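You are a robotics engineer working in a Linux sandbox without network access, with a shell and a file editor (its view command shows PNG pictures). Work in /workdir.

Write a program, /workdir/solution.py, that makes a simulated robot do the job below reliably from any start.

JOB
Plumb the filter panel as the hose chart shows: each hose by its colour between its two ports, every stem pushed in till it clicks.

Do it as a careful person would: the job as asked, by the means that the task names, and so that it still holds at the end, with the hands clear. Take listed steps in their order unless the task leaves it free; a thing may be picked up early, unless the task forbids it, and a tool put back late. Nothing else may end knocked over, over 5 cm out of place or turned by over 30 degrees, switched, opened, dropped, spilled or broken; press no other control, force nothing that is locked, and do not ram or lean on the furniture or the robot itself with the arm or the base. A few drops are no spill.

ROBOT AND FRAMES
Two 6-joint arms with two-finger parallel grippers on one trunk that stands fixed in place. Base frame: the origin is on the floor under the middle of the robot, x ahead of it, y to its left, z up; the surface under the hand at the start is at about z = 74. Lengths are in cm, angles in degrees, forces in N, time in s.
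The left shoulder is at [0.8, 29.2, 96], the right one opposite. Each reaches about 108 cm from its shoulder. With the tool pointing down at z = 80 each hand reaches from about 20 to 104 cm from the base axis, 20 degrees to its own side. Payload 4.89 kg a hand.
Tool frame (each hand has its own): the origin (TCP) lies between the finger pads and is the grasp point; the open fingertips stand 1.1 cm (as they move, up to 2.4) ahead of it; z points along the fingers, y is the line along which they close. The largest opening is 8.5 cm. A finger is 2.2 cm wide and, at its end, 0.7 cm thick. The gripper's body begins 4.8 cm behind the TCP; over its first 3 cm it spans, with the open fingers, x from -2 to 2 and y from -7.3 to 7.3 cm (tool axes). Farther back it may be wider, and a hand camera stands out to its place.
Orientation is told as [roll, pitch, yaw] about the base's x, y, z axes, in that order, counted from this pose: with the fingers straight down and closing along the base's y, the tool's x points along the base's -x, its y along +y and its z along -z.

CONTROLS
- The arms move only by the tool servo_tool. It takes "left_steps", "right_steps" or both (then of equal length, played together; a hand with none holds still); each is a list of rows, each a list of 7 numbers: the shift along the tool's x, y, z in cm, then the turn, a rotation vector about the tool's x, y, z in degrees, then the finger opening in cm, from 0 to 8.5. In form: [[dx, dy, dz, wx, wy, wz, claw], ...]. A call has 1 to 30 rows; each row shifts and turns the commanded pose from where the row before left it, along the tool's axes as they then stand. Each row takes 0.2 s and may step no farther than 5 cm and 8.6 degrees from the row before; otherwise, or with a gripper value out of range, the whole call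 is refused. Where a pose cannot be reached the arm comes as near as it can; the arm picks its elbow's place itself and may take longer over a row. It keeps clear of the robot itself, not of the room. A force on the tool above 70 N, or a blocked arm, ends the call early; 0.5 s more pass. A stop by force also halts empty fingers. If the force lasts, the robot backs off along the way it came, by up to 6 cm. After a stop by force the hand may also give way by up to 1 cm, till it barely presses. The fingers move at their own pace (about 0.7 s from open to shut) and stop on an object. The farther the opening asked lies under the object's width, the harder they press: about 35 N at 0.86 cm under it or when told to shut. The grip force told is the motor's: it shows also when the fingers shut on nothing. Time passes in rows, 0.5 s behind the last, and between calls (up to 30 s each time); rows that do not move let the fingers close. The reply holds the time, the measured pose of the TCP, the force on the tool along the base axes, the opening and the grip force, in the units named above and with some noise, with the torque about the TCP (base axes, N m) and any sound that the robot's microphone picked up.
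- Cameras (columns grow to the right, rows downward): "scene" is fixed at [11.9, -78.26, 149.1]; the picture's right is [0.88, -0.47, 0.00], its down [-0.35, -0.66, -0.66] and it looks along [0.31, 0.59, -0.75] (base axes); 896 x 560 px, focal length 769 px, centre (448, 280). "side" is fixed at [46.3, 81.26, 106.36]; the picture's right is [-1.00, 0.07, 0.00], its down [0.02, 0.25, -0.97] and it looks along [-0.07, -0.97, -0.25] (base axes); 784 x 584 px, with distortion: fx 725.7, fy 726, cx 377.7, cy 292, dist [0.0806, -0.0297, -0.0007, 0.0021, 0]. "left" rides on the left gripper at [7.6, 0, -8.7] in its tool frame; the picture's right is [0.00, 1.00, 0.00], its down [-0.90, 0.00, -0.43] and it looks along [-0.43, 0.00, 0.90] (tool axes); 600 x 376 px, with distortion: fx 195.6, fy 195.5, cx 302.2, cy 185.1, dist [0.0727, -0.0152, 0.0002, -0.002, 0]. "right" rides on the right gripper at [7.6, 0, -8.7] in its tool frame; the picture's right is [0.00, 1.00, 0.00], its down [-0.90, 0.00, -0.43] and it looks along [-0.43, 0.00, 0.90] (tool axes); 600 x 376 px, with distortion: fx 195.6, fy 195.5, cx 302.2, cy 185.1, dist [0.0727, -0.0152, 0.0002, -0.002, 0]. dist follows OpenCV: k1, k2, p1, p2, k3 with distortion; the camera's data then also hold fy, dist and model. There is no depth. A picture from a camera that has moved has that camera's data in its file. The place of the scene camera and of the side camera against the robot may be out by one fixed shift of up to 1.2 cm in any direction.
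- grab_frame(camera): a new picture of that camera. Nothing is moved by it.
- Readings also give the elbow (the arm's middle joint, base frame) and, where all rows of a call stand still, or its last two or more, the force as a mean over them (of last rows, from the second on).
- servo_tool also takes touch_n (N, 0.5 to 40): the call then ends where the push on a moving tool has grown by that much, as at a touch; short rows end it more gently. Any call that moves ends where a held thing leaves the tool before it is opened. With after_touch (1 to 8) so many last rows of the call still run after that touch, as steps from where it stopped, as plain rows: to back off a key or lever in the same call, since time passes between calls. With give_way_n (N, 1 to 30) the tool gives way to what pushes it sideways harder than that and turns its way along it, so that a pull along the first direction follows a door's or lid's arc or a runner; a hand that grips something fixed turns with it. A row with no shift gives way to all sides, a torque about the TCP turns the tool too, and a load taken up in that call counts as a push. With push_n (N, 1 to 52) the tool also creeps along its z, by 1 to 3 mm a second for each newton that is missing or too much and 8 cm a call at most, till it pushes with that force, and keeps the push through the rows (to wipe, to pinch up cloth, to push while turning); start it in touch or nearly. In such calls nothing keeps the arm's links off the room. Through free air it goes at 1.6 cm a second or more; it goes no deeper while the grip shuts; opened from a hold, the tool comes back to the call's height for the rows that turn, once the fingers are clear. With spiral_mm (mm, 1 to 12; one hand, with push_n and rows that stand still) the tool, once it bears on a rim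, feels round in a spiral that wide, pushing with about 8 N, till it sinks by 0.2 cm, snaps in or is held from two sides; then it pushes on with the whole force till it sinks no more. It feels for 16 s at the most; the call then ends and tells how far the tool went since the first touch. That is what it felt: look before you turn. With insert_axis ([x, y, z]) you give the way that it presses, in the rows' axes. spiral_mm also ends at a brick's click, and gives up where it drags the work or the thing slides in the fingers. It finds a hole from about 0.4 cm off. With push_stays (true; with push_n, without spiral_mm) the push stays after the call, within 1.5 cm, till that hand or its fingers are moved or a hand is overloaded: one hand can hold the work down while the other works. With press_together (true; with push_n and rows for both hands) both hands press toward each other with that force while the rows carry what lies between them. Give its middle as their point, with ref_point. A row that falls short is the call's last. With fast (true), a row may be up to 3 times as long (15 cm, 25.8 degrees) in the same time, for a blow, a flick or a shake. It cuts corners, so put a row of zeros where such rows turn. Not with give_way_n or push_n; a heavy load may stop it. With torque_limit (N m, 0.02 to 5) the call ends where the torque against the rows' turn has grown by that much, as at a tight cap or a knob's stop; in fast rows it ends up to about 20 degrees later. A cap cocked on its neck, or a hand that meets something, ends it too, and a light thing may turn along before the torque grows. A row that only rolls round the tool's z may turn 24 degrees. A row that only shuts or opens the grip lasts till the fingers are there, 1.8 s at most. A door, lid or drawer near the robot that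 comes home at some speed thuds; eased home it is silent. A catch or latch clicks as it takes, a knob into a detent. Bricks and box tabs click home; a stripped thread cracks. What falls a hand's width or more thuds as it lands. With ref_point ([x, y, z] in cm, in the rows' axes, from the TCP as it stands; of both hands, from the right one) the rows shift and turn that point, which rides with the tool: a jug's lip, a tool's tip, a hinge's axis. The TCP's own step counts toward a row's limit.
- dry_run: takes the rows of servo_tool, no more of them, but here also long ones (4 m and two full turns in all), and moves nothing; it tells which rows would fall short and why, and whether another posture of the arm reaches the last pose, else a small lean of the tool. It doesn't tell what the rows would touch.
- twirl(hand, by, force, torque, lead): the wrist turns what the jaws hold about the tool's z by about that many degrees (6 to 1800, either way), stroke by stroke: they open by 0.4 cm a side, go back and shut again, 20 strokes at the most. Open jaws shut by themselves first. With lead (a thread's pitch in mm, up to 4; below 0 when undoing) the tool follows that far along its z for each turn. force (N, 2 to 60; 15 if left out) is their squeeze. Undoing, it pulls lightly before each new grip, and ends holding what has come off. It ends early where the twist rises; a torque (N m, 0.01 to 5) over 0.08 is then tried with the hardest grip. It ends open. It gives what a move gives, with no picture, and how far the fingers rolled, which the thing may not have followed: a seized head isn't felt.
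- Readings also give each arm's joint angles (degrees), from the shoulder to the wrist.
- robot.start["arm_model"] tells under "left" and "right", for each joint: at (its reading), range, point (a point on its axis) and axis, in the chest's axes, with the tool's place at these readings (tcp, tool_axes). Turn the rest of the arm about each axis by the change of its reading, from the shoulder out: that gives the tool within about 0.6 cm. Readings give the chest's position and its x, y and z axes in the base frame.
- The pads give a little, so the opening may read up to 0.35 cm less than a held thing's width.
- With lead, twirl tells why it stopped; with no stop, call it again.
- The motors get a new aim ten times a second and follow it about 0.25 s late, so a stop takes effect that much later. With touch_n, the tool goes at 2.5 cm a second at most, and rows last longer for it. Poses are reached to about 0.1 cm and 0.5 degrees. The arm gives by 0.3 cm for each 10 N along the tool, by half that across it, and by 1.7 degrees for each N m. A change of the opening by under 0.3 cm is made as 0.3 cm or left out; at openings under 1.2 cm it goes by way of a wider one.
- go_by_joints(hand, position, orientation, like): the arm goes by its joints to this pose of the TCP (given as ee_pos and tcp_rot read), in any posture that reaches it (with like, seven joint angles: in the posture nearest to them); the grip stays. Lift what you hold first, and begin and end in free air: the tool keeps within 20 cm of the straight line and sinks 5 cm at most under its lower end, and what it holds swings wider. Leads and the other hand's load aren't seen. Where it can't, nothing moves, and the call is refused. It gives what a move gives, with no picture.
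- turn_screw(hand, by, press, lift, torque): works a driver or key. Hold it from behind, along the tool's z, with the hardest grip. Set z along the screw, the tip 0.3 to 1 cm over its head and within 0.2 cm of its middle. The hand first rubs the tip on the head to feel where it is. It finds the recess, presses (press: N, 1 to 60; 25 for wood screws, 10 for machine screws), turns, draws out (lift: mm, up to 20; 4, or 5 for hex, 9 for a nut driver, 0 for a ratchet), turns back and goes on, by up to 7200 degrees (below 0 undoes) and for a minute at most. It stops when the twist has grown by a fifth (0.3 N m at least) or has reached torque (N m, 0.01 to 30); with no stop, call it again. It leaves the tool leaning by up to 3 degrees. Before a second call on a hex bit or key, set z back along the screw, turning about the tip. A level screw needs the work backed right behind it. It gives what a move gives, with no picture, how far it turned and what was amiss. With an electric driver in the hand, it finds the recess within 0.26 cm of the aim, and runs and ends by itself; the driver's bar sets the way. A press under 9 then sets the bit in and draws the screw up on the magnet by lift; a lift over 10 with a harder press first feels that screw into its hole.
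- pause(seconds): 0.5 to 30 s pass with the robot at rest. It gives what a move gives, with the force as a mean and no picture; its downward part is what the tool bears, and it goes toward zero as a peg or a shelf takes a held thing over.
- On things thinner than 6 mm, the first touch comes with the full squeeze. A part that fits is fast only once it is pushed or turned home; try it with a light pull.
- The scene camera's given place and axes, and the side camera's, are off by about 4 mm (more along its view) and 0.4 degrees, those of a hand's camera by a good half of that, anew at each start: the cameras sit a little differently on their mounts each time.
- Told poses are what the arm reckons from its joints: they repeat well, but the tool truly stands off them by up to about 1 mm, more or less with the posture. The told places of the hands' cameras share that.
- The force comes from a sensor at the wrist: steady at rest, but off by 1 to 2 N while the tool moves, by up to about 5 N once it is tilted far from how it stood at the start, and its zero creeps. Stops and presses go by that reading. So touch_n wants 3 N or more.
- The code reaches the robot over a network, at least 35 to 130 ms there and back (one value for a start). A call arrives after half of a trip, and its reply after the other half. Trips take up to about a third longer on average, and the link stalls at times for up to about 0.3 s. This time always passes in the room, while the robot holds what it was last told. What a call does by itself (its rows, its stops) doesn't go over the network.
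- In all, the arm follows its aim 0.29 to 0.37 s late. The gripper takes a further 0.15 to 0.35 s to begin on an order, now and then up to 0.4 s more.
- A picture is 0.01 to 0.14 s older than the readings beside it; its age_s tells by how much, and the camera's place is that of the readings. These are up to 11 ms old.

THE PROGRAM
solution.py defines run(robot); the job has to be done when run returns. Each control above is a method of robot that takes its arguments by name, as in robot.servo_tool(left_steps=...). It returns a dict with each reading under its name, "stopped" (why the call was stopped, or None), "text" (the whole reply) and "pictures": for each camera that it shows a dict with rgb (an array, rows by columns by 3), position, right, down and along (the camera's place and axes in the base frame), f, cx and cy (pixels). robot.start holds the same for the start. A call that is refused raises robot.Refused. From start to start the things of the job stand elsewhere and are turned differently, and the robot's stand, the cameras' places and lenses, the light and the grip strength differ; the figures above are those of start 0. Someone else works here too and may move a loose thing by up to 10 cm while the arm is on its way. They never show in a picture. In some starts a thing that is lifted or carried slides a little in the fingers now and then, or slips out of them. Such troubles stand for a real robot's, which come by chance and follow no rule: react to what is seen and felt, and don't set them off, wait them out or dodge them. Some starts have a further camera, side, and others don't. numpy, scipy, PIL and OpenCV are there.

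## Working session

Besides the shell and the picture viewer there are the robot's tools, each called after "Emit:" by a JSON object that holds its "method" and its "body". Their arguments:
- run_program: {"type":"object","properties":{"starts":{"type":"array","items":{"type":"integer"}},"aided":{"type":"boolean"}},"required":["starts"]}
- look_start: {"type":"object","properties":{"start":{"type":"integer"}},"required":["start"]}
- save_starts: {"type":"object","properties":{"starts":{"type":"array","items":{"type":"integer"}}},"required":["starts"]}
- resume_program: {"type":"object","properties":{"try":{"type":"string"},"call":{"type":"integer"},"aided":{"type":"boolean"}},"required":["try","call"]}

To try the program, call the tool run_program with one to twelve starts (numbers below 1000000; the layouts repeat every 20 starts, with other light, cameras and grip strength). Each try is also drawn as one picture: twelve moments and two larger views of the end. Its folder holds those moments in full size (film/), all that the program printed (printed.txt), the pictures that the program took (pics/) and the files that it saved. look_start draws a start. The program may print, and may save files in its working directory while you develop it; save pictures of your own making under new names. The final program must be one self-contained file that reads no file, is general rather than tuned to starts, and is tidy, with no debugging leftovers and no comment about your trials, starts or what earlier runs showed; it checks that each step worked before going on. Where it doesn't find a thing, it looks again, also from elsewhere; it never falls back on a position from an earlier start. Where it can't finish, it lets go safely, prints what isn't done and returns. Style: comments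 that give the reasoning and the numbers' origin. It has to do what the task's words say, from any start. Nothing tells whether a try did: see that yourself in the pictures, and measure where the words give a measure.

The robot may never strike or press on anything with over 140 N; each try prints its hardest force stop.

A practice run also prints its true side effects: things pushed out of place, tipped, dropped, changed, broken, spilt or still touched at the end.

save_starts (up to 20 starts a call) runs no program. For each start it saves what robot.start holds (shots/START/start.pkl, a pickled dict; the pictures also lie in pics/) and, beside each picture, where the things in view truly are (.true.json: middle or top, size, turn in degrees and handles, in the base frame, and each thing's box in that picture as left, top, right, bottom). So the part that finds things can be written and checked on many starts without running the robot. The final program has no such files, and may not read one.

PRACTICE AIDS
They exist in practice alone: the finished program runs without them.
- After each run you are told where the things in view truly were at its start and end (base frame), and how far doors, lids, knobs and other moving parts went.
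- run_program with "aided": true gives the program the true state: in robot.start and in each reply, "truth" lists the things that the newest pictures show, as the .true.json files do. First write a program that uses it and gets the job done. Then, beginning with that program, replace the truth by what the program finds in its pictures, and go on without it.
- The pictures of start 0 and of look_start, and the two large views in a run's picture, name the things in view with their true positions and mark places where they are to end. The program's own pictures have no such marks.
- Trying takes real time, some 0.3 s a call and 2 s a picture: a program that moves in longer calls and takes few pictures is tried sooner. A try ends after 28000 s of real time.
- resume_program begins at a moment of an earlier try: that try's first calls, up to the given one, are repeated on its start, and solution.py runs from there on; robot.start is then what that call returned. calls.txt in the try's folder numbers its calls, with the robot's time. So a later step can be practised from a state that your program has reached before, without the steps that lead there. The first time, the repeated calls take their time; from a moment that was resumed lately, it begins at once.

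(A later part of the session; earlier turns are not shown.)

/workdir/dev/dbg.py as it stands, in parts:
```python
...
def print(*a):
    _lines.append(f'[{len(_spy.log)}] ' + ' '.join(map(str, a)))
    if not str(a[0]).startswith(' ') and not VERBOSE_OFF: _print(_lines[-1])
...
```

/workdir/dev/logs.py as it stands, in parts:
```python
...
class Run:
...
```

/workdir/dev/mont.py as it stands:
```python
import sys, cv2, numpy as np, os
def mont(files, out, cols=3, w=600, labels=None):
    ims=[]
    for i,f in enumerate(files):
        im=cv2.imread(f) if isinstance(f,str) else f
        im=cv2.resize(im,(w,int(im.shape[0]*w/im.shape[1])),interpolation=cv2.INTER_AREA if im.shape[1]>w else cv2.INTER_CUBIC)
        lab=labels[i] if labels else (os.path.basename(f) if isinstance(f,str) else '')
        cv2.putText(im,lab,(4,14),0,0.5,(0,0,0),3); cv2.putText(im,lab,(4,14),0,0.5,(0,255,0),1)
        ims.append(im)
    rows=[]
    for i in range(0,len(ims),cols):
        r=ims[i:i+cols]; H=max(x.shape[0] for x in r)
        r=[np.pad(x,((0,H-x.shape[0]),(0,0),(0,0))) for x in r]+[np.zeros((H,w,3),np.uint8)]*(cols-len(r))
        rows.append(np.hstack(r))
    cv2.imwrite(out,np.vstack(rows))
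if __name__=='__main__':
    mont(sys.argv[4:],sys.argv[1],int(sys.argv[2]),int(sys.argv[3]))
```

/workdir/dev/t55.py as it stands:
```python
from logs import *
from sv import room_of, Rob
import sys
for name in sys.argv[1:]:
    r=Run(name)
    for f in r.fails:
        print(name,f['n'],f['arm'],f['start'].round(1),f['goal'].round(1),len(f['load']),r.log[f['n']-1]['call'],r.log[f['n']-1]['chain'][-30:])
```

Emit:
{"method": "run_program", "body": {"starts": [50,55,51,59], "aided": true}}

```text
start 50: the program ran to its end; ended at 1019 s after 701 calls; force stops 0; side effects: none; picture: runs/050_start50/film.png
truly, at the start (base frame, cm): red hose middle [49.6, 29.4, 74.7]; red hose plug middle [45.7, 21.0, 74.7], turned -39.0 degrees; red hose plug middle [42.0, 24.1, 74.8], turned -64.0 degrees; yellow hose middle [54.9, 26.6, 74.4]; yellow hose plug middle [55.4, 17.7, 74.7], turned -169.0 degrees; yellow hose plug middle [57.3, 18.0, 74.7], turned 8.0 degrees; yellow hose middle [61.3, 27.6, 74.4]; yellow hose plug middle [61.6, 18.4, 74.7], turned 21.0 degrees; yellow hose plug middle [65.3, 19.5, 74.7], turned 18.0 degrees; yellow hose middle [73.9, 27.1, 74.4]; yellow hose plug middle [69.7, 19.0, 74.7], turned -9.0 degrees; yellow hose plug middle [73.6, 18.0, 74.7], turned 160.0 degrees; blue hose middle [49.6, -46.4, 74.4]; blue hose plug middle [47.8, -37.5, 74.7], turned 9.0 degrees; blue hose plug middle [51.8, -37.5, 74.7], turned 168.0 degrees; blue hose middle [56.5, -49.5, 74.5]
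truly, at the end (base frame, cm): red hose middle [56.9, 4.7, 90.2]; red hose plug middle [50.9, 6.6, 81.7], turned -16.0 degrees; red hose plug middle [63.0, 3.2, 81.7], turned -71.0 degrees; yellow hose middle [60.6, -11.7, 89.8]; yellow hose plug middle [66.8, -14.4, 81.7], turned -127.0 degrees; yellow hose plug middle [54.7, -11.0, 81.7], turned 121.0 degrees; yellow hose middle [60.1, -6.1, 89.3]; yellow hose plug middle [65.6, -8.6, 81.7], turned -37.0 degrees; yellow hose plug middle [53.4, -5.1, 81.7], turned -117.0 degrees; yellow hose middle [58.1, -0.1, 89.8]; yellow hose plug middle [64.3, -2.7, 81.7], turned -129.0 degrees; yellow hose plug middle [52.2, 0.8, 81.7], turned 129.0 degrees; blue hose middle [64.6, -17.8, 90.4]; blue hose plug middle [68.1, -20.3, 81.7], turned 133.0 degrees; blue hose plug middle [61.4, -15.7, 81.7], turned 140.0 degrees; blue hose middle [63.4, -24.3, 90.3]
real 1299

start 55: the program ran to its end; ended at 1134 s after 677 calls; force stops 1, the hardest at 70 N; side effects: none; picture: runs/050_start55/film.png
truly, at the start (base frame, cm): red hose middle [49.1, 26.9, 74.4]; red hose plug middle [48.7, 17.8, 74.7], turned 16.0 degrees; red hose plug middle [52.6, 18.5, 74.7], turned -175.0 degrees; yellow hose middle [60.1, 37.6, 74.4]; yellow hose plug middle [58.9, 28.5, 74.7], turned 11.0 degrees; yellow hose plug middle [62.9, 28.9, 74.7], turned 179.0 degrees; yellow hose middle [68.5, 37.4, 74.4]; yellow hose plug middle [66.8, 28.5, 74.7], turned 8.0 degrees; yellow hose plug middle [70.8, 28.6, 74.7], turned 176.0 degrees; yellow hose middle [84.4, 38.7, 74.4]; yellow hose plug middle [79.5, 30.9, 74.7], turned -14.0 degrees; yellow hose plug middle [83.3, 29.6, 74.7], turned 155.0 degrees;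 blue hose middle [50.4, -26.4, 74.4]; blue hose plug middle [51.6, -17.6, 74.7], turned -19.0 degrees; blue hose plug middle [53.6, -18.1, 74.7], turned 167.0 degrees; blue hose middle [55.5, -34.7, 74.4]
truly, at the end (base frame, cm): red hose middle [68.8, 15.7, 90.1]; red hose plug middle [74.4, 13.4, 81.7], turned 141.0 degrees; red hose plug middle [62.9, 18.5, 81.7], turned 149.0 degrees; yellow hose middle [69.9, 10.6, 89.3]; yellow hose plug middle [74.9, 7.4, 81.7], turned -28.0 degrees; yellow hose plug middle [63.4, 12.5, 81.7], turned -125.0 degrees; yellow hose middle [70.0, -1.0, 89.8]; yellow hose plug middle [75.8, -4.6, 81.7], turned -137.0 degrees; yellow hose plug middle [64.2, 0.6, 81.7], turned 112.0 degrees; yellow hose middle [70.3, 4.7, 89.2]; yellow hose plug middle [75.3, 1.4, 81.7], turned -40.0 degrees; yellow hose plug middle [63.8, 6.5, 81.7], turned -129.0 degrees; blue hose middle [71.0, -13.5, 90.3]; blue hose plug middle [76.7, -16.5, 81.7], turned 94.0 degrees; blue hose plug middle [65.1, -11.4, 81.7], turned 82.0 degrees; blue hose middle [73.5, -7.1, 89.9]
real 1505

start 51: the program ran to its end; ended at 825 s after 512 calls; force stops 0; side effects: none; picture: runs/050_start51/film.png
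truly, at the start (base frame, cm): red hose middle [44.6, 38.4, 74.4]; red hose plug middle [41.0, 30.1, 74.7], turned -4.0 degrees; red hose plug middle [44.9, 29.3, 74.7], turned 164.0 degrees; yellow hose middle [55.4, 46.5, 74.4]; yellow hose plug middle [54.2, 37.5, 74.7], turned 11.0 degrees; yellow hose plug middle [58.2, 37.8, 74.7], turned 179.0 degrees; yellow hose middle [64.5, 41.3, 74.4]; yellow hose plug middle [62.0, 32.5, 74.7], turned 3.0 degrees; yellow hose plug middle [66.0, 32.3, 74.7], turned 171.0 degrees; yellow hose middle [73.1, 41.0, 74.4]; yellow hose plug middle [70.9, 32.2, 74.7], turned 5.0 degrees; yellow hose plug middle [74.9, 32.1, 74.7], turned 173.0 degrees; blue hose middle [48.5, -34.6, 74.4]; blue hose plug middle [46.8, -25.6, 74.7], turned 17.0 degrees; blue hose plug middle [50.8, -25.7, 74.7], turned 149.0 degrees; blue hose middle [56.7, -32.9, 74.4]
truly, at the end (base frame, cm): red hose middle [59.1, 19.9, 90.3]; red hose plug middle [53.1, 22.0, 81.7], turned -116.0 degrees; red hose plug middle [64.7, 17.0, 81.7], turned -104.0 degrees; yellow hose middle [60.4, 2.5, 89.7]; yellow hose plug middle [66.2, -1.0, 81.7], turned -131.0 degrees; yellow hose plug middle [54.6, 4.0, 81.7], turned 118.0 degrees; yellow hose middle [60.9, 8.3, 89.4]; yellow hose plug middle [65.7, 5.0, 81.7], turned 8.0 degrees; yellow hose plug middle [54.1, 10.0, 81.7], turned -127.0 degrees; yellow hose middle [59.4, 14.4, 89.7]; yellow hose plug middle [65.2, 11.0, 81.7], turned -134.0 degrees; yellow hose plug middle [53.6, 16.0, 81.7], turned 129.0 degrees; blue hose middle [64.0, -3.4, 89.8]; blue hose plug middle [60.7, -1.5, 81.7], turned -49.0 degrees; blue hose plug middle [66.7, -6.9, 81.7], turned 64.0 degrees; blue hose middle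 [61.5, -9.8, 90.2]
real 1089

start 59: the program ran to its end; ended at 965 s after 586 calls; force stops 0; side effects: none; picture: runs/050_start59/film.png
truly, at the start (base frame, cm): red hose middle [43.4, 32.2, 74.4]; red hose plug middle [40.8, 23.4, 74.7], turned 3.0 degrees; red hose plug middle [44.8, 23.2, 74.7], turned 172.0 degrees; yellow hose middle [55.8, 44.3, 74.4]; yellow hose plug middle [51.7, 36.2, 74.7], turned -8.0 degrees; yellow hose plug middle [55.6, 35.2, 74.7], turned 161.0 degrees; yellow hose middle [63.7, 45.2, 74.4]; yellow hose plug middle [59.9, 36.9, 74.7], turned -6.0 degrees; yellow hose plug middle [63.8, 36.1, 74.7], turned 162.0 degrees; yellow hose middle [75.3, 41.7, 74.4]; yellow hose plug middle [76.8, 32.7, 74.7], turned 28.0 degrees; yellow hose plug middle [80.5, 34.3, 74.7], turned -163.0 degrees; blue hose middle [48.5, -34.9, 74.4]; blue hose plug middle [47.3, -25.8, 74.7], turned 15.0 degrees; blue hose plug middle [51.2, -26.2, 74.7], turned 146.0 degrees; blue hose middle [59.3, -33.7, 74.4]
truly, at the end (base frame, cm): red hose middle [63.1, 20.5, 90.2]; red hose plug middle [57.3, 22.6, 81.7], turned -70.0 degrees; red hose plug middle [69.0, 17.9, 81.7], turned -75.0 degrees; yellow hose middle [65.1, 3.3, 89.8]; yellow hose plug middle [71.0, 0.0, 81.7], turned -133.0 degrees; yellow hose plug middle [59.3, 4.7, 81.7], turned 115.0 degrees; yellow hose middle [65.3, 9.0, 89.3]; yellow hose plug middle [70.3, 5.9, 81.7], turned -24.0 degrees; yellow hose plug middle [58.6, 10.7, 81.7], turned -130.0 degrees; yellow hose middle [64.8, 15.0, 89.4]; yellow hose plug middle [69.7, 11.9, 81.7], turned 2.0 degrees; yellow hose plug middle [58.0, 16.6, 81.8], turned -125.0 degrees; blue hose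 middle [68.5, -3.0, 90.4]; blue hose plug middle [71.7, -6.0, 81.7], turned 124.0 degrees; blue hose plug middle [65.5, -0.7, 81.7], turned 110.0 degrees; blue hose middle [66.6, -9.2, 90.3]
real 1258
```

```bash
cd /workdir/dev; python3 seats.py 050_start50 050_start51 050_start59; python3 seats.py -a 050_start55; grep -h "Not done\|Traceback" ../runs/050_*/lines.txt
```

```text
050_start50 grip 31.3 clicks 14 t 1018.6
 279 l A (+0.0 -0.0 -0.1 90°) (-0.0 +0.0 +0.0 1°) r[-0.08 33.] t-0.45 f[0.07 0.02 -1.13] p[0.01 0.01 -1.65]* !294 the left arm has no way back
 323 r B (+0.1 +0.2 -0.0 9°) (-0.0 +0.2 -0.1 1°) r[0.01 33.] t-0.02 t-0.04 t-0.45 f[0.22 0.11 -1.14] p[0.03 0.01 -1.64]* !359 the hose is no longer where it was !398 the hose is no longer where it was !437 the hose is no longer where it was
 544 r A (-)
050_start51 grip 28.5 clicks 14 t 825.0
050_start59 grip 41.4 clicks 14 t 965.1
 183 l A (-0.1 +0.0 +0.1 90°) (-0.2 +0.1 +0.1 5°) r[-0.13 33.] t-0.03 t-0.03 t-0.33 f[-0.01 0.08 -1.11] p[0.06 0.04 -1.65]* !212 the fingers met something on their way !241 the fingers met something on their way
 271 l B (-0.2 +0.2 +0.0 10°) (-0.2 +0.2 +0.0 5°) r[-0.16 33.] t-0.01 t0.01 t-0.36 f[-0. 0.17 -0.99] p[-0.02 0.04 -1.63]*
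 407 r B (-0.2 +0.1 -0.1 10°) (-0.2 +0.2 -0.0 6°) r[-0.15 33.] t-0.04 t-0.02 t-0.41 f[0.14 0.15 -0.58] r[-0.06 40.] t-0.36 f[0.02 -0.01 -1.05] p[0.06 0.04 -1.62]*
050_start55 grip 34.6 clicks 15 t 1134.3
  62 l A (+0.0 +0.0 +0.1 90°) (+0.0 -0.0 -0.1 0°) r[-0.01 33.] t-0.38 f[0.03 0.07 -1.11] p[0.08 -0.02 -1.6]*
  92 l B (-0.1 -0.5 +0.1 10°) (-0.1 -0.5 +0.1 2°) r[-0.12 33.] t0.01 t-0.01 t0.01 t0.01 t0.01 t0.01 t0.01 t0.0 t-0.07 t0.01 t-0.0 t-0.02 t-0.0 t-0.02 t-0.01 t-0.12 f[-0.85 -0.28 -1.37] !113 the plug does not go into SEDIMENT IN
 147 l B (-0.0 -0.2 +0.0 11°) (+0.0 -0.2 +0.1 2°) r[-0. 33.] t0.01 t-0.18 f[0.21 0.12 -1.02] p[0.03 -0. -1.65]*
 186 l A (-0.1 -0.0 +0.0 90°) (+0.0 +0.1 +0.0 1°) r[-0. 33.] t-0.41 f[0.03 -0. -1.1] p[0.02 0.06 -1.67]*
 214 l B (-0.1 -0.1 -0.0 7°) (-0.0 -0.2 +0.0 0°) r[-0.04 33.] t-0.01 t-0.24 f[0.11 -0.22 -1.09] p[-0. 0.06 -1.63]*
 252 l A (-0.2 +0.0 +0.0 90°) (-0.1 +0.2 +0.0 1°) r[-0.18 33.] t-0.4 f[0.03 0.08 -1.11] p[0.03 0.03 -1.66]*
 280 l B (-0.2 +0.1 -0.0 10°) (-0.1 +0.1 -0.0 1°) r[-0.12 33.] t-0.43 f[0.04 -0.01 -1.1] p[0.08 0.03 -1.74]*
 318 l A (-0.1 +0.0 +0.1 90°) (+0.0 +0.1 +0.0 0°) r[-0.07 33.] t-0.45 f[0.07 0.04 -1.1] p[0.05 0.01 -1.68]*
 348 r B (-0.1 -0.2 +0.0 10°) (-0.1 -0.1 -0.0 1°) r[-0.14 33.] t-0.22 f[0.05 0.08 -0.99] !pop@361 p[-0.02 0.01 -0.89]*
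 401 r B (-0.0 -0.0 +0.0 11°) (-0.0 -0.0 -0.0 1°) r[-0. 33.] t-0.4 f[-0.01 0.1 -1.09] p[0.07 -0. -1.92]*
 439 r A (-) (-) r[0.12 33.] t-0.43 f[-0. -0.04 -1.1] p[0.11 0.07 -1.66]*
 467 r B (-) (-) r[0.06 33.] t-0.29 f[-0.05 0. -1.11] p[0.09 0.09 -1.69]*
 532 r A (+0.1 -0.0 -0.0 90°) (+0.1 +0.0 +0.1 2°) r[0.05 33.] t0.01 t0.02 t0.03 t-0.39 f[0.19 -0.04 -1.05] p[-0.07 0.07 -1.61]*
 564 r B (-0.0 +0.1 +0.0 11°) (-0.1 +0.1 -0.0 3°) r[-0.07 33.] t-0.26 f[0.14 0.03 -0.92] p[0.1 -0. -1.38] (-) p[-0.19 0.11 -1.76]*
 615 r A (-) (-) r[0.1 33.] t-0.01 t-0.03 t-0.01 t-0.42 f[0.19 0.05 -1.03] p[-0.05 0.02 -1.64]*
 648 r B (-) (-) r[-0.02 33.] t-0.21 f[-0.03 0.07 -1.1] p[0.08 0.01 -1.63]*
```

```bash
cd /workdir/dev; python3 logs.py 050_start55 346 366 | cut -c1-260; awk -F'[][]' '$2>=338 && $2<=400' ../runs/050_start55/lines.txt | cut -c1-170 | grep -v "review.*True -\?0\.[01]"
```

```text
346 second_end/take r 13 {'touch_n': 6} t=596.5 [ 79.25  -7.71  82.16   4.3  -42.4  114.5 ] F [1. 0. 1.] w 2.99  
347 second_end/take/grip r 1  t=598.1 [ 79.33  -7.64  82.19   4.3  -42.4  114.5 ] F [1. 0. 1.] w 1.45  
348 econd_end/take/check_hold/look 393_right.png [([74.4, 13.4, 81.7], 2), ([62.9, 18.5, 81.7], 2), ([74.9, 7.4, 81.7], 1), ([63.4, 12.5, 81.7], 2), ([75.8, -4.6, 81.7], 1), ([78.4, -6.2, 79.8], 10)]
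349 second_end r 24  t=603.8 [ 62.98   0.42  89.98  -0.2  -32.9   -0.1 ] F [ 0.  0. -2.] w 1.45  
350 second_end/seat/look 395_right.png [([74.4, 13.4, 81.7], 2), ([62.9, 18.5, 81.7], 2), ([74.9, 7.4, 81.7], 1), ([63.4, 12.5, 81.7], 2), ([75.8, -4.6, 81.7], 1), ([64.2, 0.4, 87.4], 1)]
351 second_end/seat r 7 {'touch_n': 10} t=606.2 [ 63.08   1.03  87.03   0.2  -33.1   -0.2 ] F [ 0. -1. -1.] w 1.45  
352 second_end/seat r 17 {'touch_n': 5} t=609.5 [ 63.15   0.99  85.9    0.2  -33.2   -0.3 ] F [1. 1. 0.] w 1.45  d): the force on the tool changed by as much as was asked; the commanded pose now 
353 second_end/seat/tap_for_bore r 16 {'touch_n': 5} t=613.5 [ 63.09   0.59  85.69  -0.2  -32.8    0.5 ] F [ 0. -0. -1.] w 1.45  d): the force on the tool changed by as much as was asked; the commanded pose now 
354 second_end/seat r 3 {'push_n': 12, 'spiral_mm': 3} t=621.8 [ 63.16   0.54  84.91  -0.1  -33.1    0.6 ] F [-3. -1. -0.] w 1.45  ): it sank and bears again, or is held from two sides; the commanded pose is now t
355 econd_end/seat/push_home/press r 1  t=622.8 [ 63.14   0.53  84.91   0.1  -33.3    0.7 ] F [-4. -0. 11.] w 1.45  
356 econd_end/seat/push_home/press r 1  t=623.7 [ 63.13   0.53  84.89   0.1  -33.8    0.6 ] F [-4. -2. 18.] w 1.45  
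357 econd_end/seat/push_home/press r 1  t=624.7 [ 63.13   0.54  84.88   0.1  -34.     0.5 ] F [-4. -3. 22.] w 1.45  
358 econd_end/seat/push_home/press r 1  t=625.6 [ 63.14   0.53  84.52   0.3  -34.2    0.4 ] F [-1. -0. 23.] w 1.45  
359 econd_end/seat/push_home/press r 1  t=626.5 [ 63.15   0.52  84.33   0.5  -34.4    0.4 ] F [-3.  0. 29.] w 1.45  
360 econd_end/seat/push_home/press r 1  t=627.7 [ 63.02   0.54  83.61   0.3  -34.2    0.5 ] F [-2.  2.  1.] w 1.45 snap ): the force on the tool passed its limit at 70 N (the readings are from after the
361 econd_end/seat/push_home/press r 1  t=628.8 [ 63.05   0.52  84.99   0.3  -34.2    0.5 ] F [-1. -1. -0.] w 1.45 pop 
362 end/seat/push_home/let_go/grip r 1  t=630.2 [ 63.03   0.55  84.98   0.3  -34.2    0.5 ] F [ 0. -0. -2.] w 2.99  
363 cond_end/seat/push_home/let_go r 5  t=631.9 [ 58.54   0.57  88.85   0.3  -34.2    0.5 ] F [ 0. -0. -1.] w 2.99  
[342]    cands [(0.61, 0.46, [0.3, 0.1, -0.1]), (0.07, 0.7, [-2.9, 0.1, 2.8]), (0.12, 0.46, [1.5, 2.2, -0.9]), (-0.12, 0.45, [-3.3, 5.7, 2.9])]
[342]  hanging right 2 0.61 [78.39 -6.31 79.81]
[342]    panel 2 0.45 [-0.09 -0.2   0.    0.56]
[342]  second 12 (array([  6., -42., 113.]), np.float64(0.0))
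[345]    cands [(0.67, 0.63, [0.1, 0.0, -0.0]), (0.67, 0.63, [0.1, 0.0, -0.0]), (-0.12, 0.5, [-3.3, -0.0, 2.9]), (-0.07, 0.4, [-1.0, 1.9, 0.6])]
[345]  final [78.46 -6.27 79.78] [-0.12  0.12 -0.99]
[350]    panel 2 0.18 [0.07 0.05 0.   0.  ]
[352]    rim [-0.14 33.  ] [1. 1. 0.]
[353]     tap 0.0 0.0 -0.22
[354]    feel [ 0.05  0.08 -0.99] ): it sank and bears again, or i
[355]     lean [-0.    0.01 -0.99] [-4.  0. 12.] 1.45
[356]     lean [ 0.03  0.01 -1.  ] [-4. -2. 19.] 1.45
[357]     lean [ 0.04  0.01 -1.  ] [-4. -2. 22.] 1.45
[358]     lean [ 0.07  0.02 -1.36] [-2.  0. 24.] 1.45
[359]     lean [ 0.1   0.02 -1.55] [-4.  1. 30.] 1.45
[360]     lean [-0.05  0.03 -2.27] [-2.  2.  1.] 1.45
[361]    push [-0.02  0.01 -0.89] snap
[363]  ## blue hose PURE - METER IN False 632
[366]    found 0.63 [69.85  0.79 81.23  4.56]
[378]    panel 21 0.43 [-0.04 -0.02  0.   -0.2 ]
[378]    review CARBON OUT True -0.41726647961959884
[378]    review PUMP OUT True None
[387]    closer PUMP OUT 3 None
[387]  ## yellow hose PUMP OUT - MEMBRANE IN True 659
[394]    cands [(0.64, 0.61, [0.4, 0.1, 0.0]), (0.64, 0.61, [0.4, 0.1, 0.0]), (0.14, 0.53, [0.4, 2.1, -0.0]), (0.33, 0.5, [2.2, 0.1, -1.2])]
[394]  hanging right 2 0.64 [78.39 -6.43 79.9 ]
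[394]    panel 2 0.48 [ 0.06  0.06  0.   -0.48]
[394]  second 12 (array([  4., -43., 114.]), np.float64(0.0))
[398]    cands [(0.67, 0.68, [0.0, 0.0, 0.0]), (0.67, 0.69, [0.0, 0.0, 0.0]), (0.06, 0.52, [-3.2, 2.7, 1.6]), (0.21, 0.35, [0.3, 2.5, 3.6])]
[398]  final [78.42 -6.41 79.9 ] [-0.1   0.15 -0.98]
```

```bash
cd /workdir/dev; python3 logs.py 050_start55 86 94 | cut -c1-260; awk -F'[][]' '$2>=80 && $2<=94' ../runs/050_start55/lines.txt | cut -c1-170; echo; python3 logs.py 050_start59 206 214 | cut -c1-260;  python3 logs.py 050_start59 236 243 | cut -c1-260; awk -F'[][]' '$2>=195 && $2<=272' ../runs/050_start59/lines.txt | cut -c1-170 | grep -v "review\|cands"; python3 t55.py 050_start50;  awk -F'[][]' '$2>=285 && $2<=520' ../runs/050_start50/lines.txt | cut -c1-170 | grep -v "review\|cands\|lean\|tap\|found\|panel"
```

```text
87 second_end/go l 30  t=127.3 [ 74.02  30.63  97.03 -22.     3.   -88.3 ] F [ 0. -1.  2.] w 2.96  
88 second_end/go l 12  t=130.4 [  68.67   24.64   86.85    3.    -41.6  -143.2 ] F [-0. -0.  0.] w 2.96  
89 second_end/look 107_left.png [([64.5, 21.1, 79.8], 12), ([62.9, 18.5, 81.7], 1)]
90 second_end/take l 13 {'touch_n': 6} t=135.3 [  65.63   22.06   82.27    2.9   -41.6  -143.1 ] F [-1. -0.  1.] w 2.96  
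91 second_end/take/grip l 1  t=136.8 [  65.63   22.06   82.27    2.9   -41.6  -143.2 ] F [-1. -1.  1.] w 1.45  
92 econd_end/take/check_hold/look 111_left.png [([64.2, 20.7, 79.9], 10), ([62.9, 18.5, 81.7], 1)]
93 second_end l 12  t=140.1 [  75.34   14.11   90.16    0.2   -33.   -150.  ] F [-1.  0. -0.] w 1.45  
94 second_end/seat/look 113_left.png [([74.0, 13.2, 87.5], 2), ([62.9, 18.5, 81.7], 1)]
[85]    cands [(0.8, 0.7, [0.3, -0.1, -0.1]), (0.79, 0.7, [0.3, -0.1, -0.1]), (0.18, 0.67, [-2.1, -1.8, 2.3]), (0.47, 0.49, [-2.0, 1.6, 1.8])]
[85]  hanging left 2 0.8 [64.52 21.02 79.8 ]
[85]    panel 1 0.0 [-0.16  0.22  0.    0.01]
[85]  second 6 (array([   3.,  -42., -143.]), np.float64(-149.99999999999997))
[89]    cands [(0.75, 0.67, [0.0, 0.0, 0.0]), (0.75, 0.67, [-0.0, -0.0, 0.0]), (0.27, 0.37, [-3.2, -1.6, -2.7]), (0.32, 0.35, [-3.0, -1.3, 2.5])]
[89]  final [64.52 21.02 79.82] [-0.09 -0.13 -0.99]
[94]    panel 2 0.06 [-0.07 -0.19  0.    0.02]

209 second_end/go l 29  t=337.1 [ 51.02  15.29  85.91  -0.8  -46.6  -18.4 ] F [3. 2. 2.] w 3.0  
210 second_end/look 244_left.png [([57.3, 22.6, 81.7], 1), ([69.0, 17.9, 81.7], 1), ([56.6, 13.3, 79.7], 11), ([58.6, 10.7, 81.7], 1), ([69.7, 11.9, 81.7], 1), ([58.0, 16.6, 81.7], 2)]
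211 second_end/take l 13 {'touch_n': 6} t=342.2 [ 54.87  13.98  82.24  -2.9  -47.6  -16.6 ] F [4. 4. 2.] w 3.0  ): the force on the tool changed by as much as was asked; the commanded pose now l
212 second_end/take l 7 {'touch_n': 10} t=343.5 [ 54.92  13.92  82.16  -3.6  -47.6  -16.3 ] F [2. 1. 2.] w 2.95  : the force on the tool changed by as much as was asked; the commanded pose now li
213 recover/grip l 1  t=344.4 [ 54.91  13.94  82.17  -3.7  -47.6  -16.3 ] F [2. 1. 2.] w 2.95  
214 recover l 3  t=345.8 [ 52.81  14.84  87.19  -3.6  -47.6  -16.3 ] F [4. 3. 2.] w 3.0  
238 second_end/go l 29  t=381.8 [ 51.2   15.26  86.11  -1.7  -45.5  -16.9 ] F [4. 3. 2.] w 3.0  
239 second_end/look 275_left.png [([57.3, 22.6, 81.7], 1), ([69.0, 17.9, 81.7], 1), ([56.6, 13.3, 79.7], 11), ([58.6, 10.7, 81.7], 1), ([69.7, 11.9, 81.7], 1), ([58.0, 16.6, 81.7], 2)]
240 second_end/take l 14 {'touch_n': 6} t=387.2 [ 54.89  13.96  82.25  -3.7  -46.9  -15.8 ] F [2. 3. 3.] w 3.0  ): the force on the tool changed by as much as was asked; the commanded pose now l
241 second_end/take l 7 {'touch_n': 10} t=388.7 [ 54.89  13.98  82.26  -3.6  -47.   -15.8 ] F [2. 3. 3.] w 2.95  : the force on the tool changed by as much as was asked; the commanded pose now li
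242 recover/grip l 1  t=390.4 [ 54.89  13.99  82.28  -3.7  -47.   -16.3 ] F [3. 3. 3.] w 2.95  
243 recover l 3  t=391.8 [ 52.81  14.96  87.28  -3.7  -47.   -16.3 ] F [3. 3. 2.] w 3.0  
[195]     lean [ 0.05  0.05 -1.15] [-4.  1. 13.] 1.45
[196]     lean [ 0.06  0.06 -1.22] [-4. -1. 19.] 1.45
[197]     lean [ 0.08  0.05 -1.65] [-1. -3. 16.] 1.45
[198]    push [ 0.06  0.04 -1.65] snap
[200]  ## yellow hose CARBON OUT - PUMP IN True 322
[207]  hanging left 2 0.61 [56.85 13.27 79.47]
[207]    panel 1 0.0 [-0.09  0.02  0.   -0.  ]
[207]  second 26 (array([ -1., -47., -18.]), np.float64(105.00000000000001))
[210]  final [56.84 13.21 79.51] [ 0.22 -0.12 -0.97]
[212] yellow hose CARBON OUT - PUMP IN: the fingers met something on their way
[214]  ## yellow hose CARBON OUT - PUMP IN False 346
[217]    found 0.71 [64.79  5.28 81.2   6.64]
[229]    panel 33 0.35 [ 0.08 -0.07  0.   -0.07]
[229]  ## yellow hose CARBON OUT - PUMP IN True 364
[236]  hanging left 2 0.6 [56.87 13.27 79.55]
[236]    panel 1 0.0 [-0.08  0.06  0.   -0.01]
[236]  second 28 (array([ -2., -46., -17.]), np.float64(105.00000000000001))
[239]  final [56.87 13.22 79.53] [ 0.21 -0.12 -0.97]
[241] yellow hose CARBON OUT - PUMP IN: the fingers met something on their way
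[243]  ## yellow hose CARBON OUT - PUMP IN False 392
[246]    found 0.72 [64.81  5.26 81.2   6.62]
[258]    panel 33 0.28 [ 0.08 -0.07  0.    0.03]
[258]  ## yellow hose CARBON OUT - PUMP IN True 410
[265]  hanging left 2 0.61 [56.86 13.32 79.52]
[265]    panel 1 0.0 [-0.07  0.07  0.   -0.01]
[265]  second 40 (array([ -5., -45.,  -1.]), np.float64(105.00000000000001))
[268]  final [56.88 13.21 79.54] [ 0.22 -0.11 -0.97]
050_start50 294 left [ 63.6 -19.6  88.2  -0.2 -32.6  57.5] [ 42.  58. 112.   0.   0.   0.] 0 servo_tool irst_end/seat/push_home/let_go
[286]    rim [-0.08 33.  ] [2. 0. 2.]
[288]    feel [ 0.07  0.02 -1.13] : it sank and bears again, or is
[292]    push [ 0.01  0.01 -1.65] snap
[294]  ## yellow hose PUMP OUT - MEMBRANE IN True 444
[294] yellow hose PUMP OUT - MEMBRANE IN: the left arm has no way back
[296]  ## yellow hose PUMP OUT - MEMBRANE IN False 447
[308]  ## yellow hose PUMP OUT - MEMBRANE IN True 459
[317]  hanging right 2 0.7 [ 69.64 -15.52  79.83]
[317]  second 16 (array([  1., -43., 130.]), np.float64(14.999999999999996))
[320]  final [ 69.64 -15.49  79.81] [-0.12  0.14 -0.98]
[327]    rim [ 0.01 33.  ] [ 2. -0. -0.]
[331]    feel [ 0.22  0.11 -1.14] ): it sank and bears again, or i
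[335]    push [ 0.03  0.01 -1.64] snap
[337]  ## blue hose PURE - METER IN True 514
[355]  survey -1 [('blue', 2, 0.0), ('blue', 2, 0.0)]
[355]  first 2 25 right [ 60.4 -41.3  75.3] 3.0 METER IN 73 -1.0 33.0
[359] blue hose PURE - METER IN: the hose is no longer where it was
[361]  ## blue hose PURE - METER IN False 539
[376]  ## blue hose PURE - METER IN True 555
[394]  survey -1 [('blue', 2, 0.0), ('blue', 2, 0.0)]
[394]  first 2 30 right [ 60.4 -41.3  75.3] 3.0 METER IN 72 -1.0 33.0
[398] blue hose PURE - METER IN: the hose is no longer where it was
[400]  ## blue hose PURE - METER IN False 581
[415]  ## blue hose PURE - METER IN True 597
[433]  survey -1 [('blue', 2, 0.0), ('blue', 2, 0.0)]
[433]  first 2 38 right [ 60.4 -41.2  75.4] 3.0 METER IN 72 -1.0 33.0
[437] blue hose PURE - METER IN: the hose is no longer where it was
[439]  ## blue hose PURE - METER IN False 623
[454]  ## blue hose PURE - METER IN True 639
[472]  survey -1 [('blue', 2, 0.0), ('blue', 2, 0.0)]
[472]  first 2 41 right [ 47.8 -37.5  74.7] 3.0 METER IN 132 1.0 33.0
[476]    pick [ 47.77 -37.48  74.72] [-0.01  1.    0.  ]
[487]    rim [ 0.05 33.  ] [ 0. -0.  0.]
[489]    feel [ 0.07  0.05 -1.11] ): it sank and bears again, or i
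[493]    push [ 0.01  0.02 -1.6 ] snap
[495]  ## blue hose PURE - METER IN True 697
[502]  hanging right 2 0.64 [ 65.51 -22.43  79.82]
[502]  second 9 (array([ -5., -45.,  45.]), np.float64(44.999999999999986))
[505]  final [ 65.49 -22.42  79.82] [ 0.21  0.09 -0.97]
[512]    rim [-0.03 33.  ] [ 1. -1. -0.]
[514]    feel [-0.1  -0.17 -1.05] ): it sank and bears again, or i
[518]    push [ 0.11  0.15 -1.67] snap
[520]  ## blue hose METER OUT - TANK True 748
```

```bash
cd /workdir/dev; cat > t57.py <<'E'
from logs import *
import re,collections
r=Run('050_start55')
for n in (89,90,91): print(n,[(t['centre'],t['tilt']) for t in r.log[n-1].get('truth',[]) if 'red hose' in t['name']])
# presses
rows=[]
for f in sorted(glob.glob('../runs/0[45]*/lines.txt')):
    cur=[]
    for l in open(f):
        if ' lean [' in l:
            a,b=re.findall(r'\[([^\[\]]*)\]',l)[1:3]; cur.append((float(a.split()[2]),float(b.split()[2])))
        if ' push [' in l: rows.append((f[8:19],l.split(']')[0],cur,'snap' in l)); cur=[]
print(len(rows),collections.Counter((len(c),s) for _,_,c,s in rows))
for f,n,c,s in rows:
    pre=c[:-1] if s else c
    if len(c)>=5 or not s or (pre and min(d for d,_ in pre)<c[0][0]-0.25): print(f,n,s,' '.join(f'{d:.2f}/{F:.0f}' for d,F in c))
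r50=Run('050_start50')
e=[e for e in r50.pics if e['n']<=359][-1]
print([(t['name'],t['centre'],t['tilt']) for t in e['truth'] if t['centre'][1]<-30])
mont([cv2.imread(f)[100:340,140:460] for f in (r.log[88]['file'],r.log[91]['file'],e['file'])],'../v/a.png',3,640)
E
python3 t57.py
```

```text
Traceback (most recent call last):
  File "/workdir/dev/t57.py", line 4, in <module>
    for n in (89,90,91): print(n,[(t['centre'],t['tilt']) for t in r.log[n-1].get('truth',[]) if 'red hose' in t['name']])
                                               ~^^^^^^^^
KeyError: 'tilt'
```

View /workdir/v/a.png

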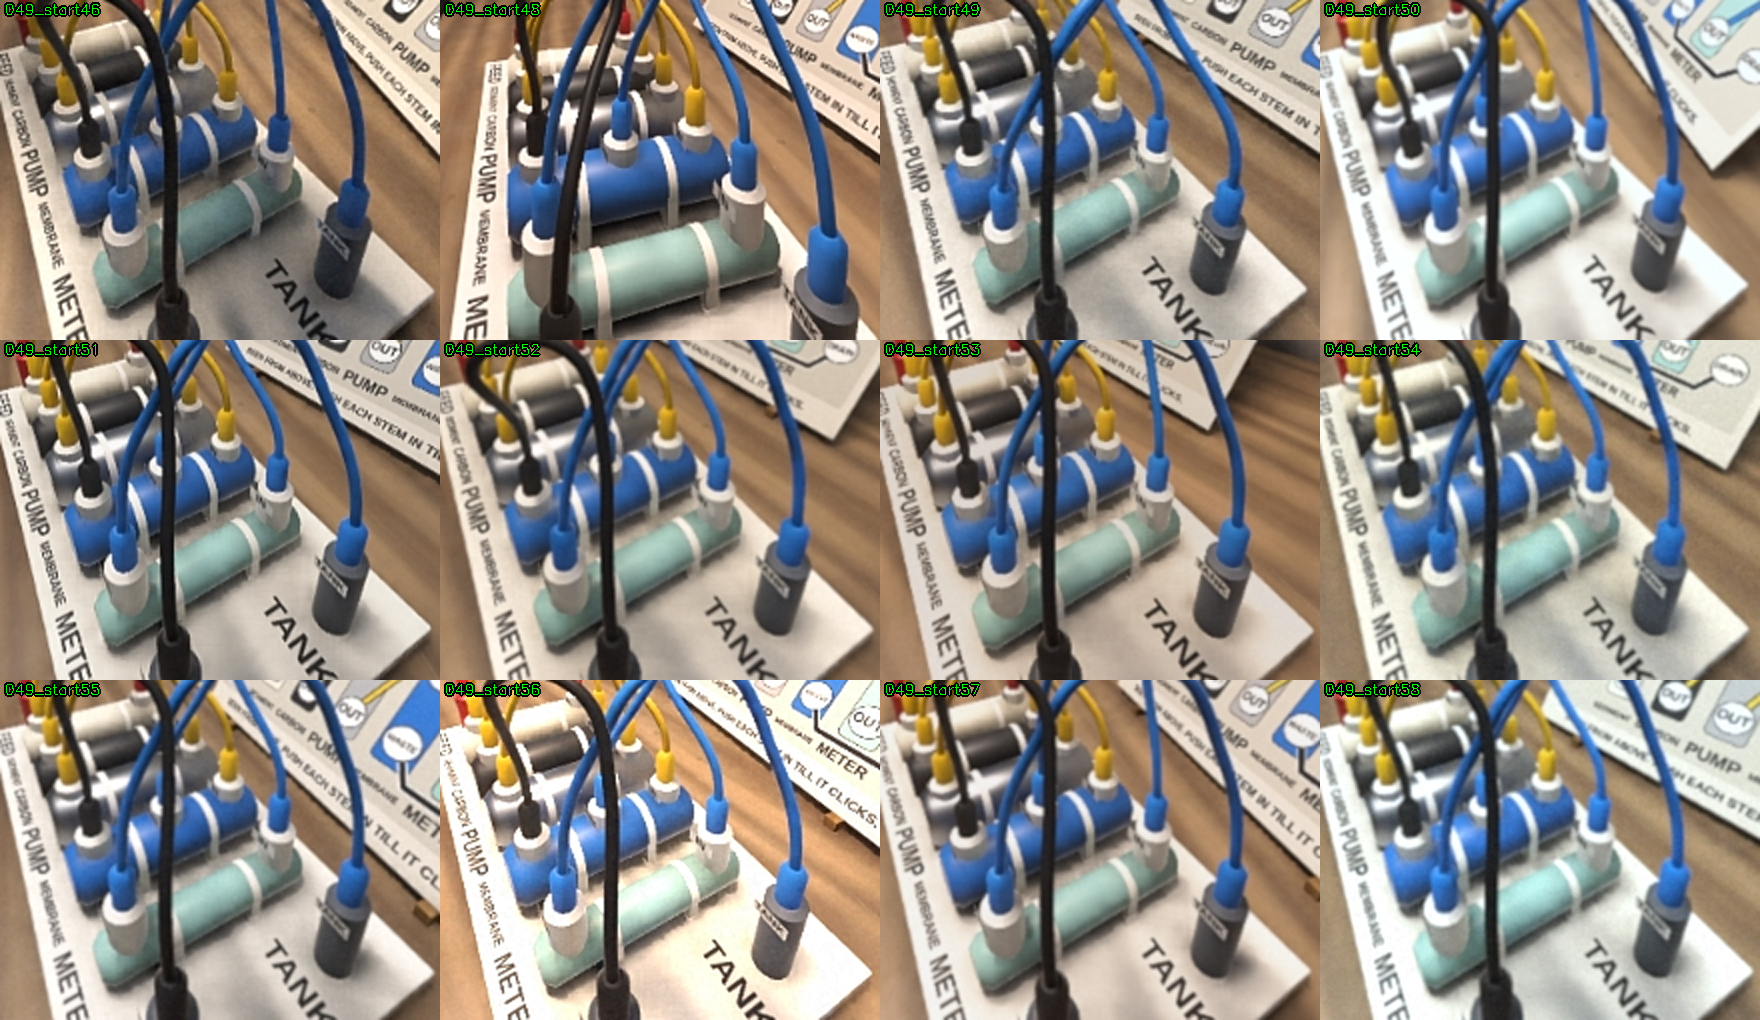

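```bash
cd /workdir/dev; sed -i "s/t\['tilt'\]/t.get('tilt')/g" t57.py; python3 t57.py
```

```text
89 [([64.8, 21.1, 89.4], None), ([64.5, 21.1, 79.8], 12), ([62.9, 18.5, 81.7], 1)]
90 [([64.4, 20.9, 89.6], None), ([64.3, 20.8, 80.0], 11), ([62.9, 18.5, 81.7], 1)]
91 [([64.4, 20.8, 89.5], None), ([64.2, 20.7, 79.9], 10), ([62.9, 18.5, 81.7], 1)]
288 Counter({(3, True): 194, (2, True): 65, (4, True): 16, (6, True): 6, (5, True): 5, (6, False): 2})
042_start27 [92 True -1.13/13 -1.46/10 -1.62/24
042_start28 [242 True -0.92/12 -1.05/17 -1.20/23 -1.61/22
042_start28 [536 True -0.93/13 -1.06/18 -1.19/23 -1.62/18
042_start31 [201 True -1.12/14 -1.44/10 -1.64/22
042_start31 [431 True -0.91/11 -0.97/19 -1.06/24 -1.16/28 -1.80/21
042_start32 [428 True -0.93/15 -1.07/18 -1.19/25 -1.28/29 -1.79/21
042_start32 [521 True -0.95/13 -0.98/20 -1.06/24 -1.13/29 -1.36/31 -1.90/28
042_start36 [511 True -1.09/12 -1.38/9 -1.61/22
042_start37 [438 True -0.94/11 -0.99/19 -1.15/23 -1.34/26 -1.52/30 -2.26/25
048_start43 [112 False -1.35/13 -1.36/21 -1.57/23 -1.80/26 -1.85/35 -1.85/43
048_start44 [190 True -1.04/11 -1.15/20 -1.28/23 -1.58/24 -1.97/26
048_start45 [402 True -1.10/13 -1.40/11 -1.62/25
048_start47 [268 True -0.99/10 -1.01/19 -1.05/23 -1.35/24 -1.81/24 -2.46/26
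048_start67 [372 True -1.11/10 -1.14/17 -1.18/22 -1.36/27 -1.94/23
048_start67 [508 True -0.97/12 -0.99/18 -1.10/23 -1.34/24 -1.46/32 -2.11/27
050_start51 [162 True -1.08/12 -1.11/21 -1.20/24 -1.27/29 -1.70/25
050_start55 [361 True -0.99/12 -1.00/19 -1.00/22 -1.36/24 -1.55/30 -2.27/1
050_start55 [577 False -0.92/12 -0.94/19 -1.00/24 -1.05/29 -1.18/31 -1.37/36
050_start55 [588 True -1.18/9 -1.22/17 -1.27/23 -1.37/28 -1.41/34 -1.95/31
[('blue hose', [49.6, -46.4, 74.4], None), ('blue hose plug', [47.8, -37.5, 74.7], 90), ('blue hose plug', [51.8, -37.5, 74.7], 90), ('blue hose', [56.5, -49.5, 74.5], None)]
```

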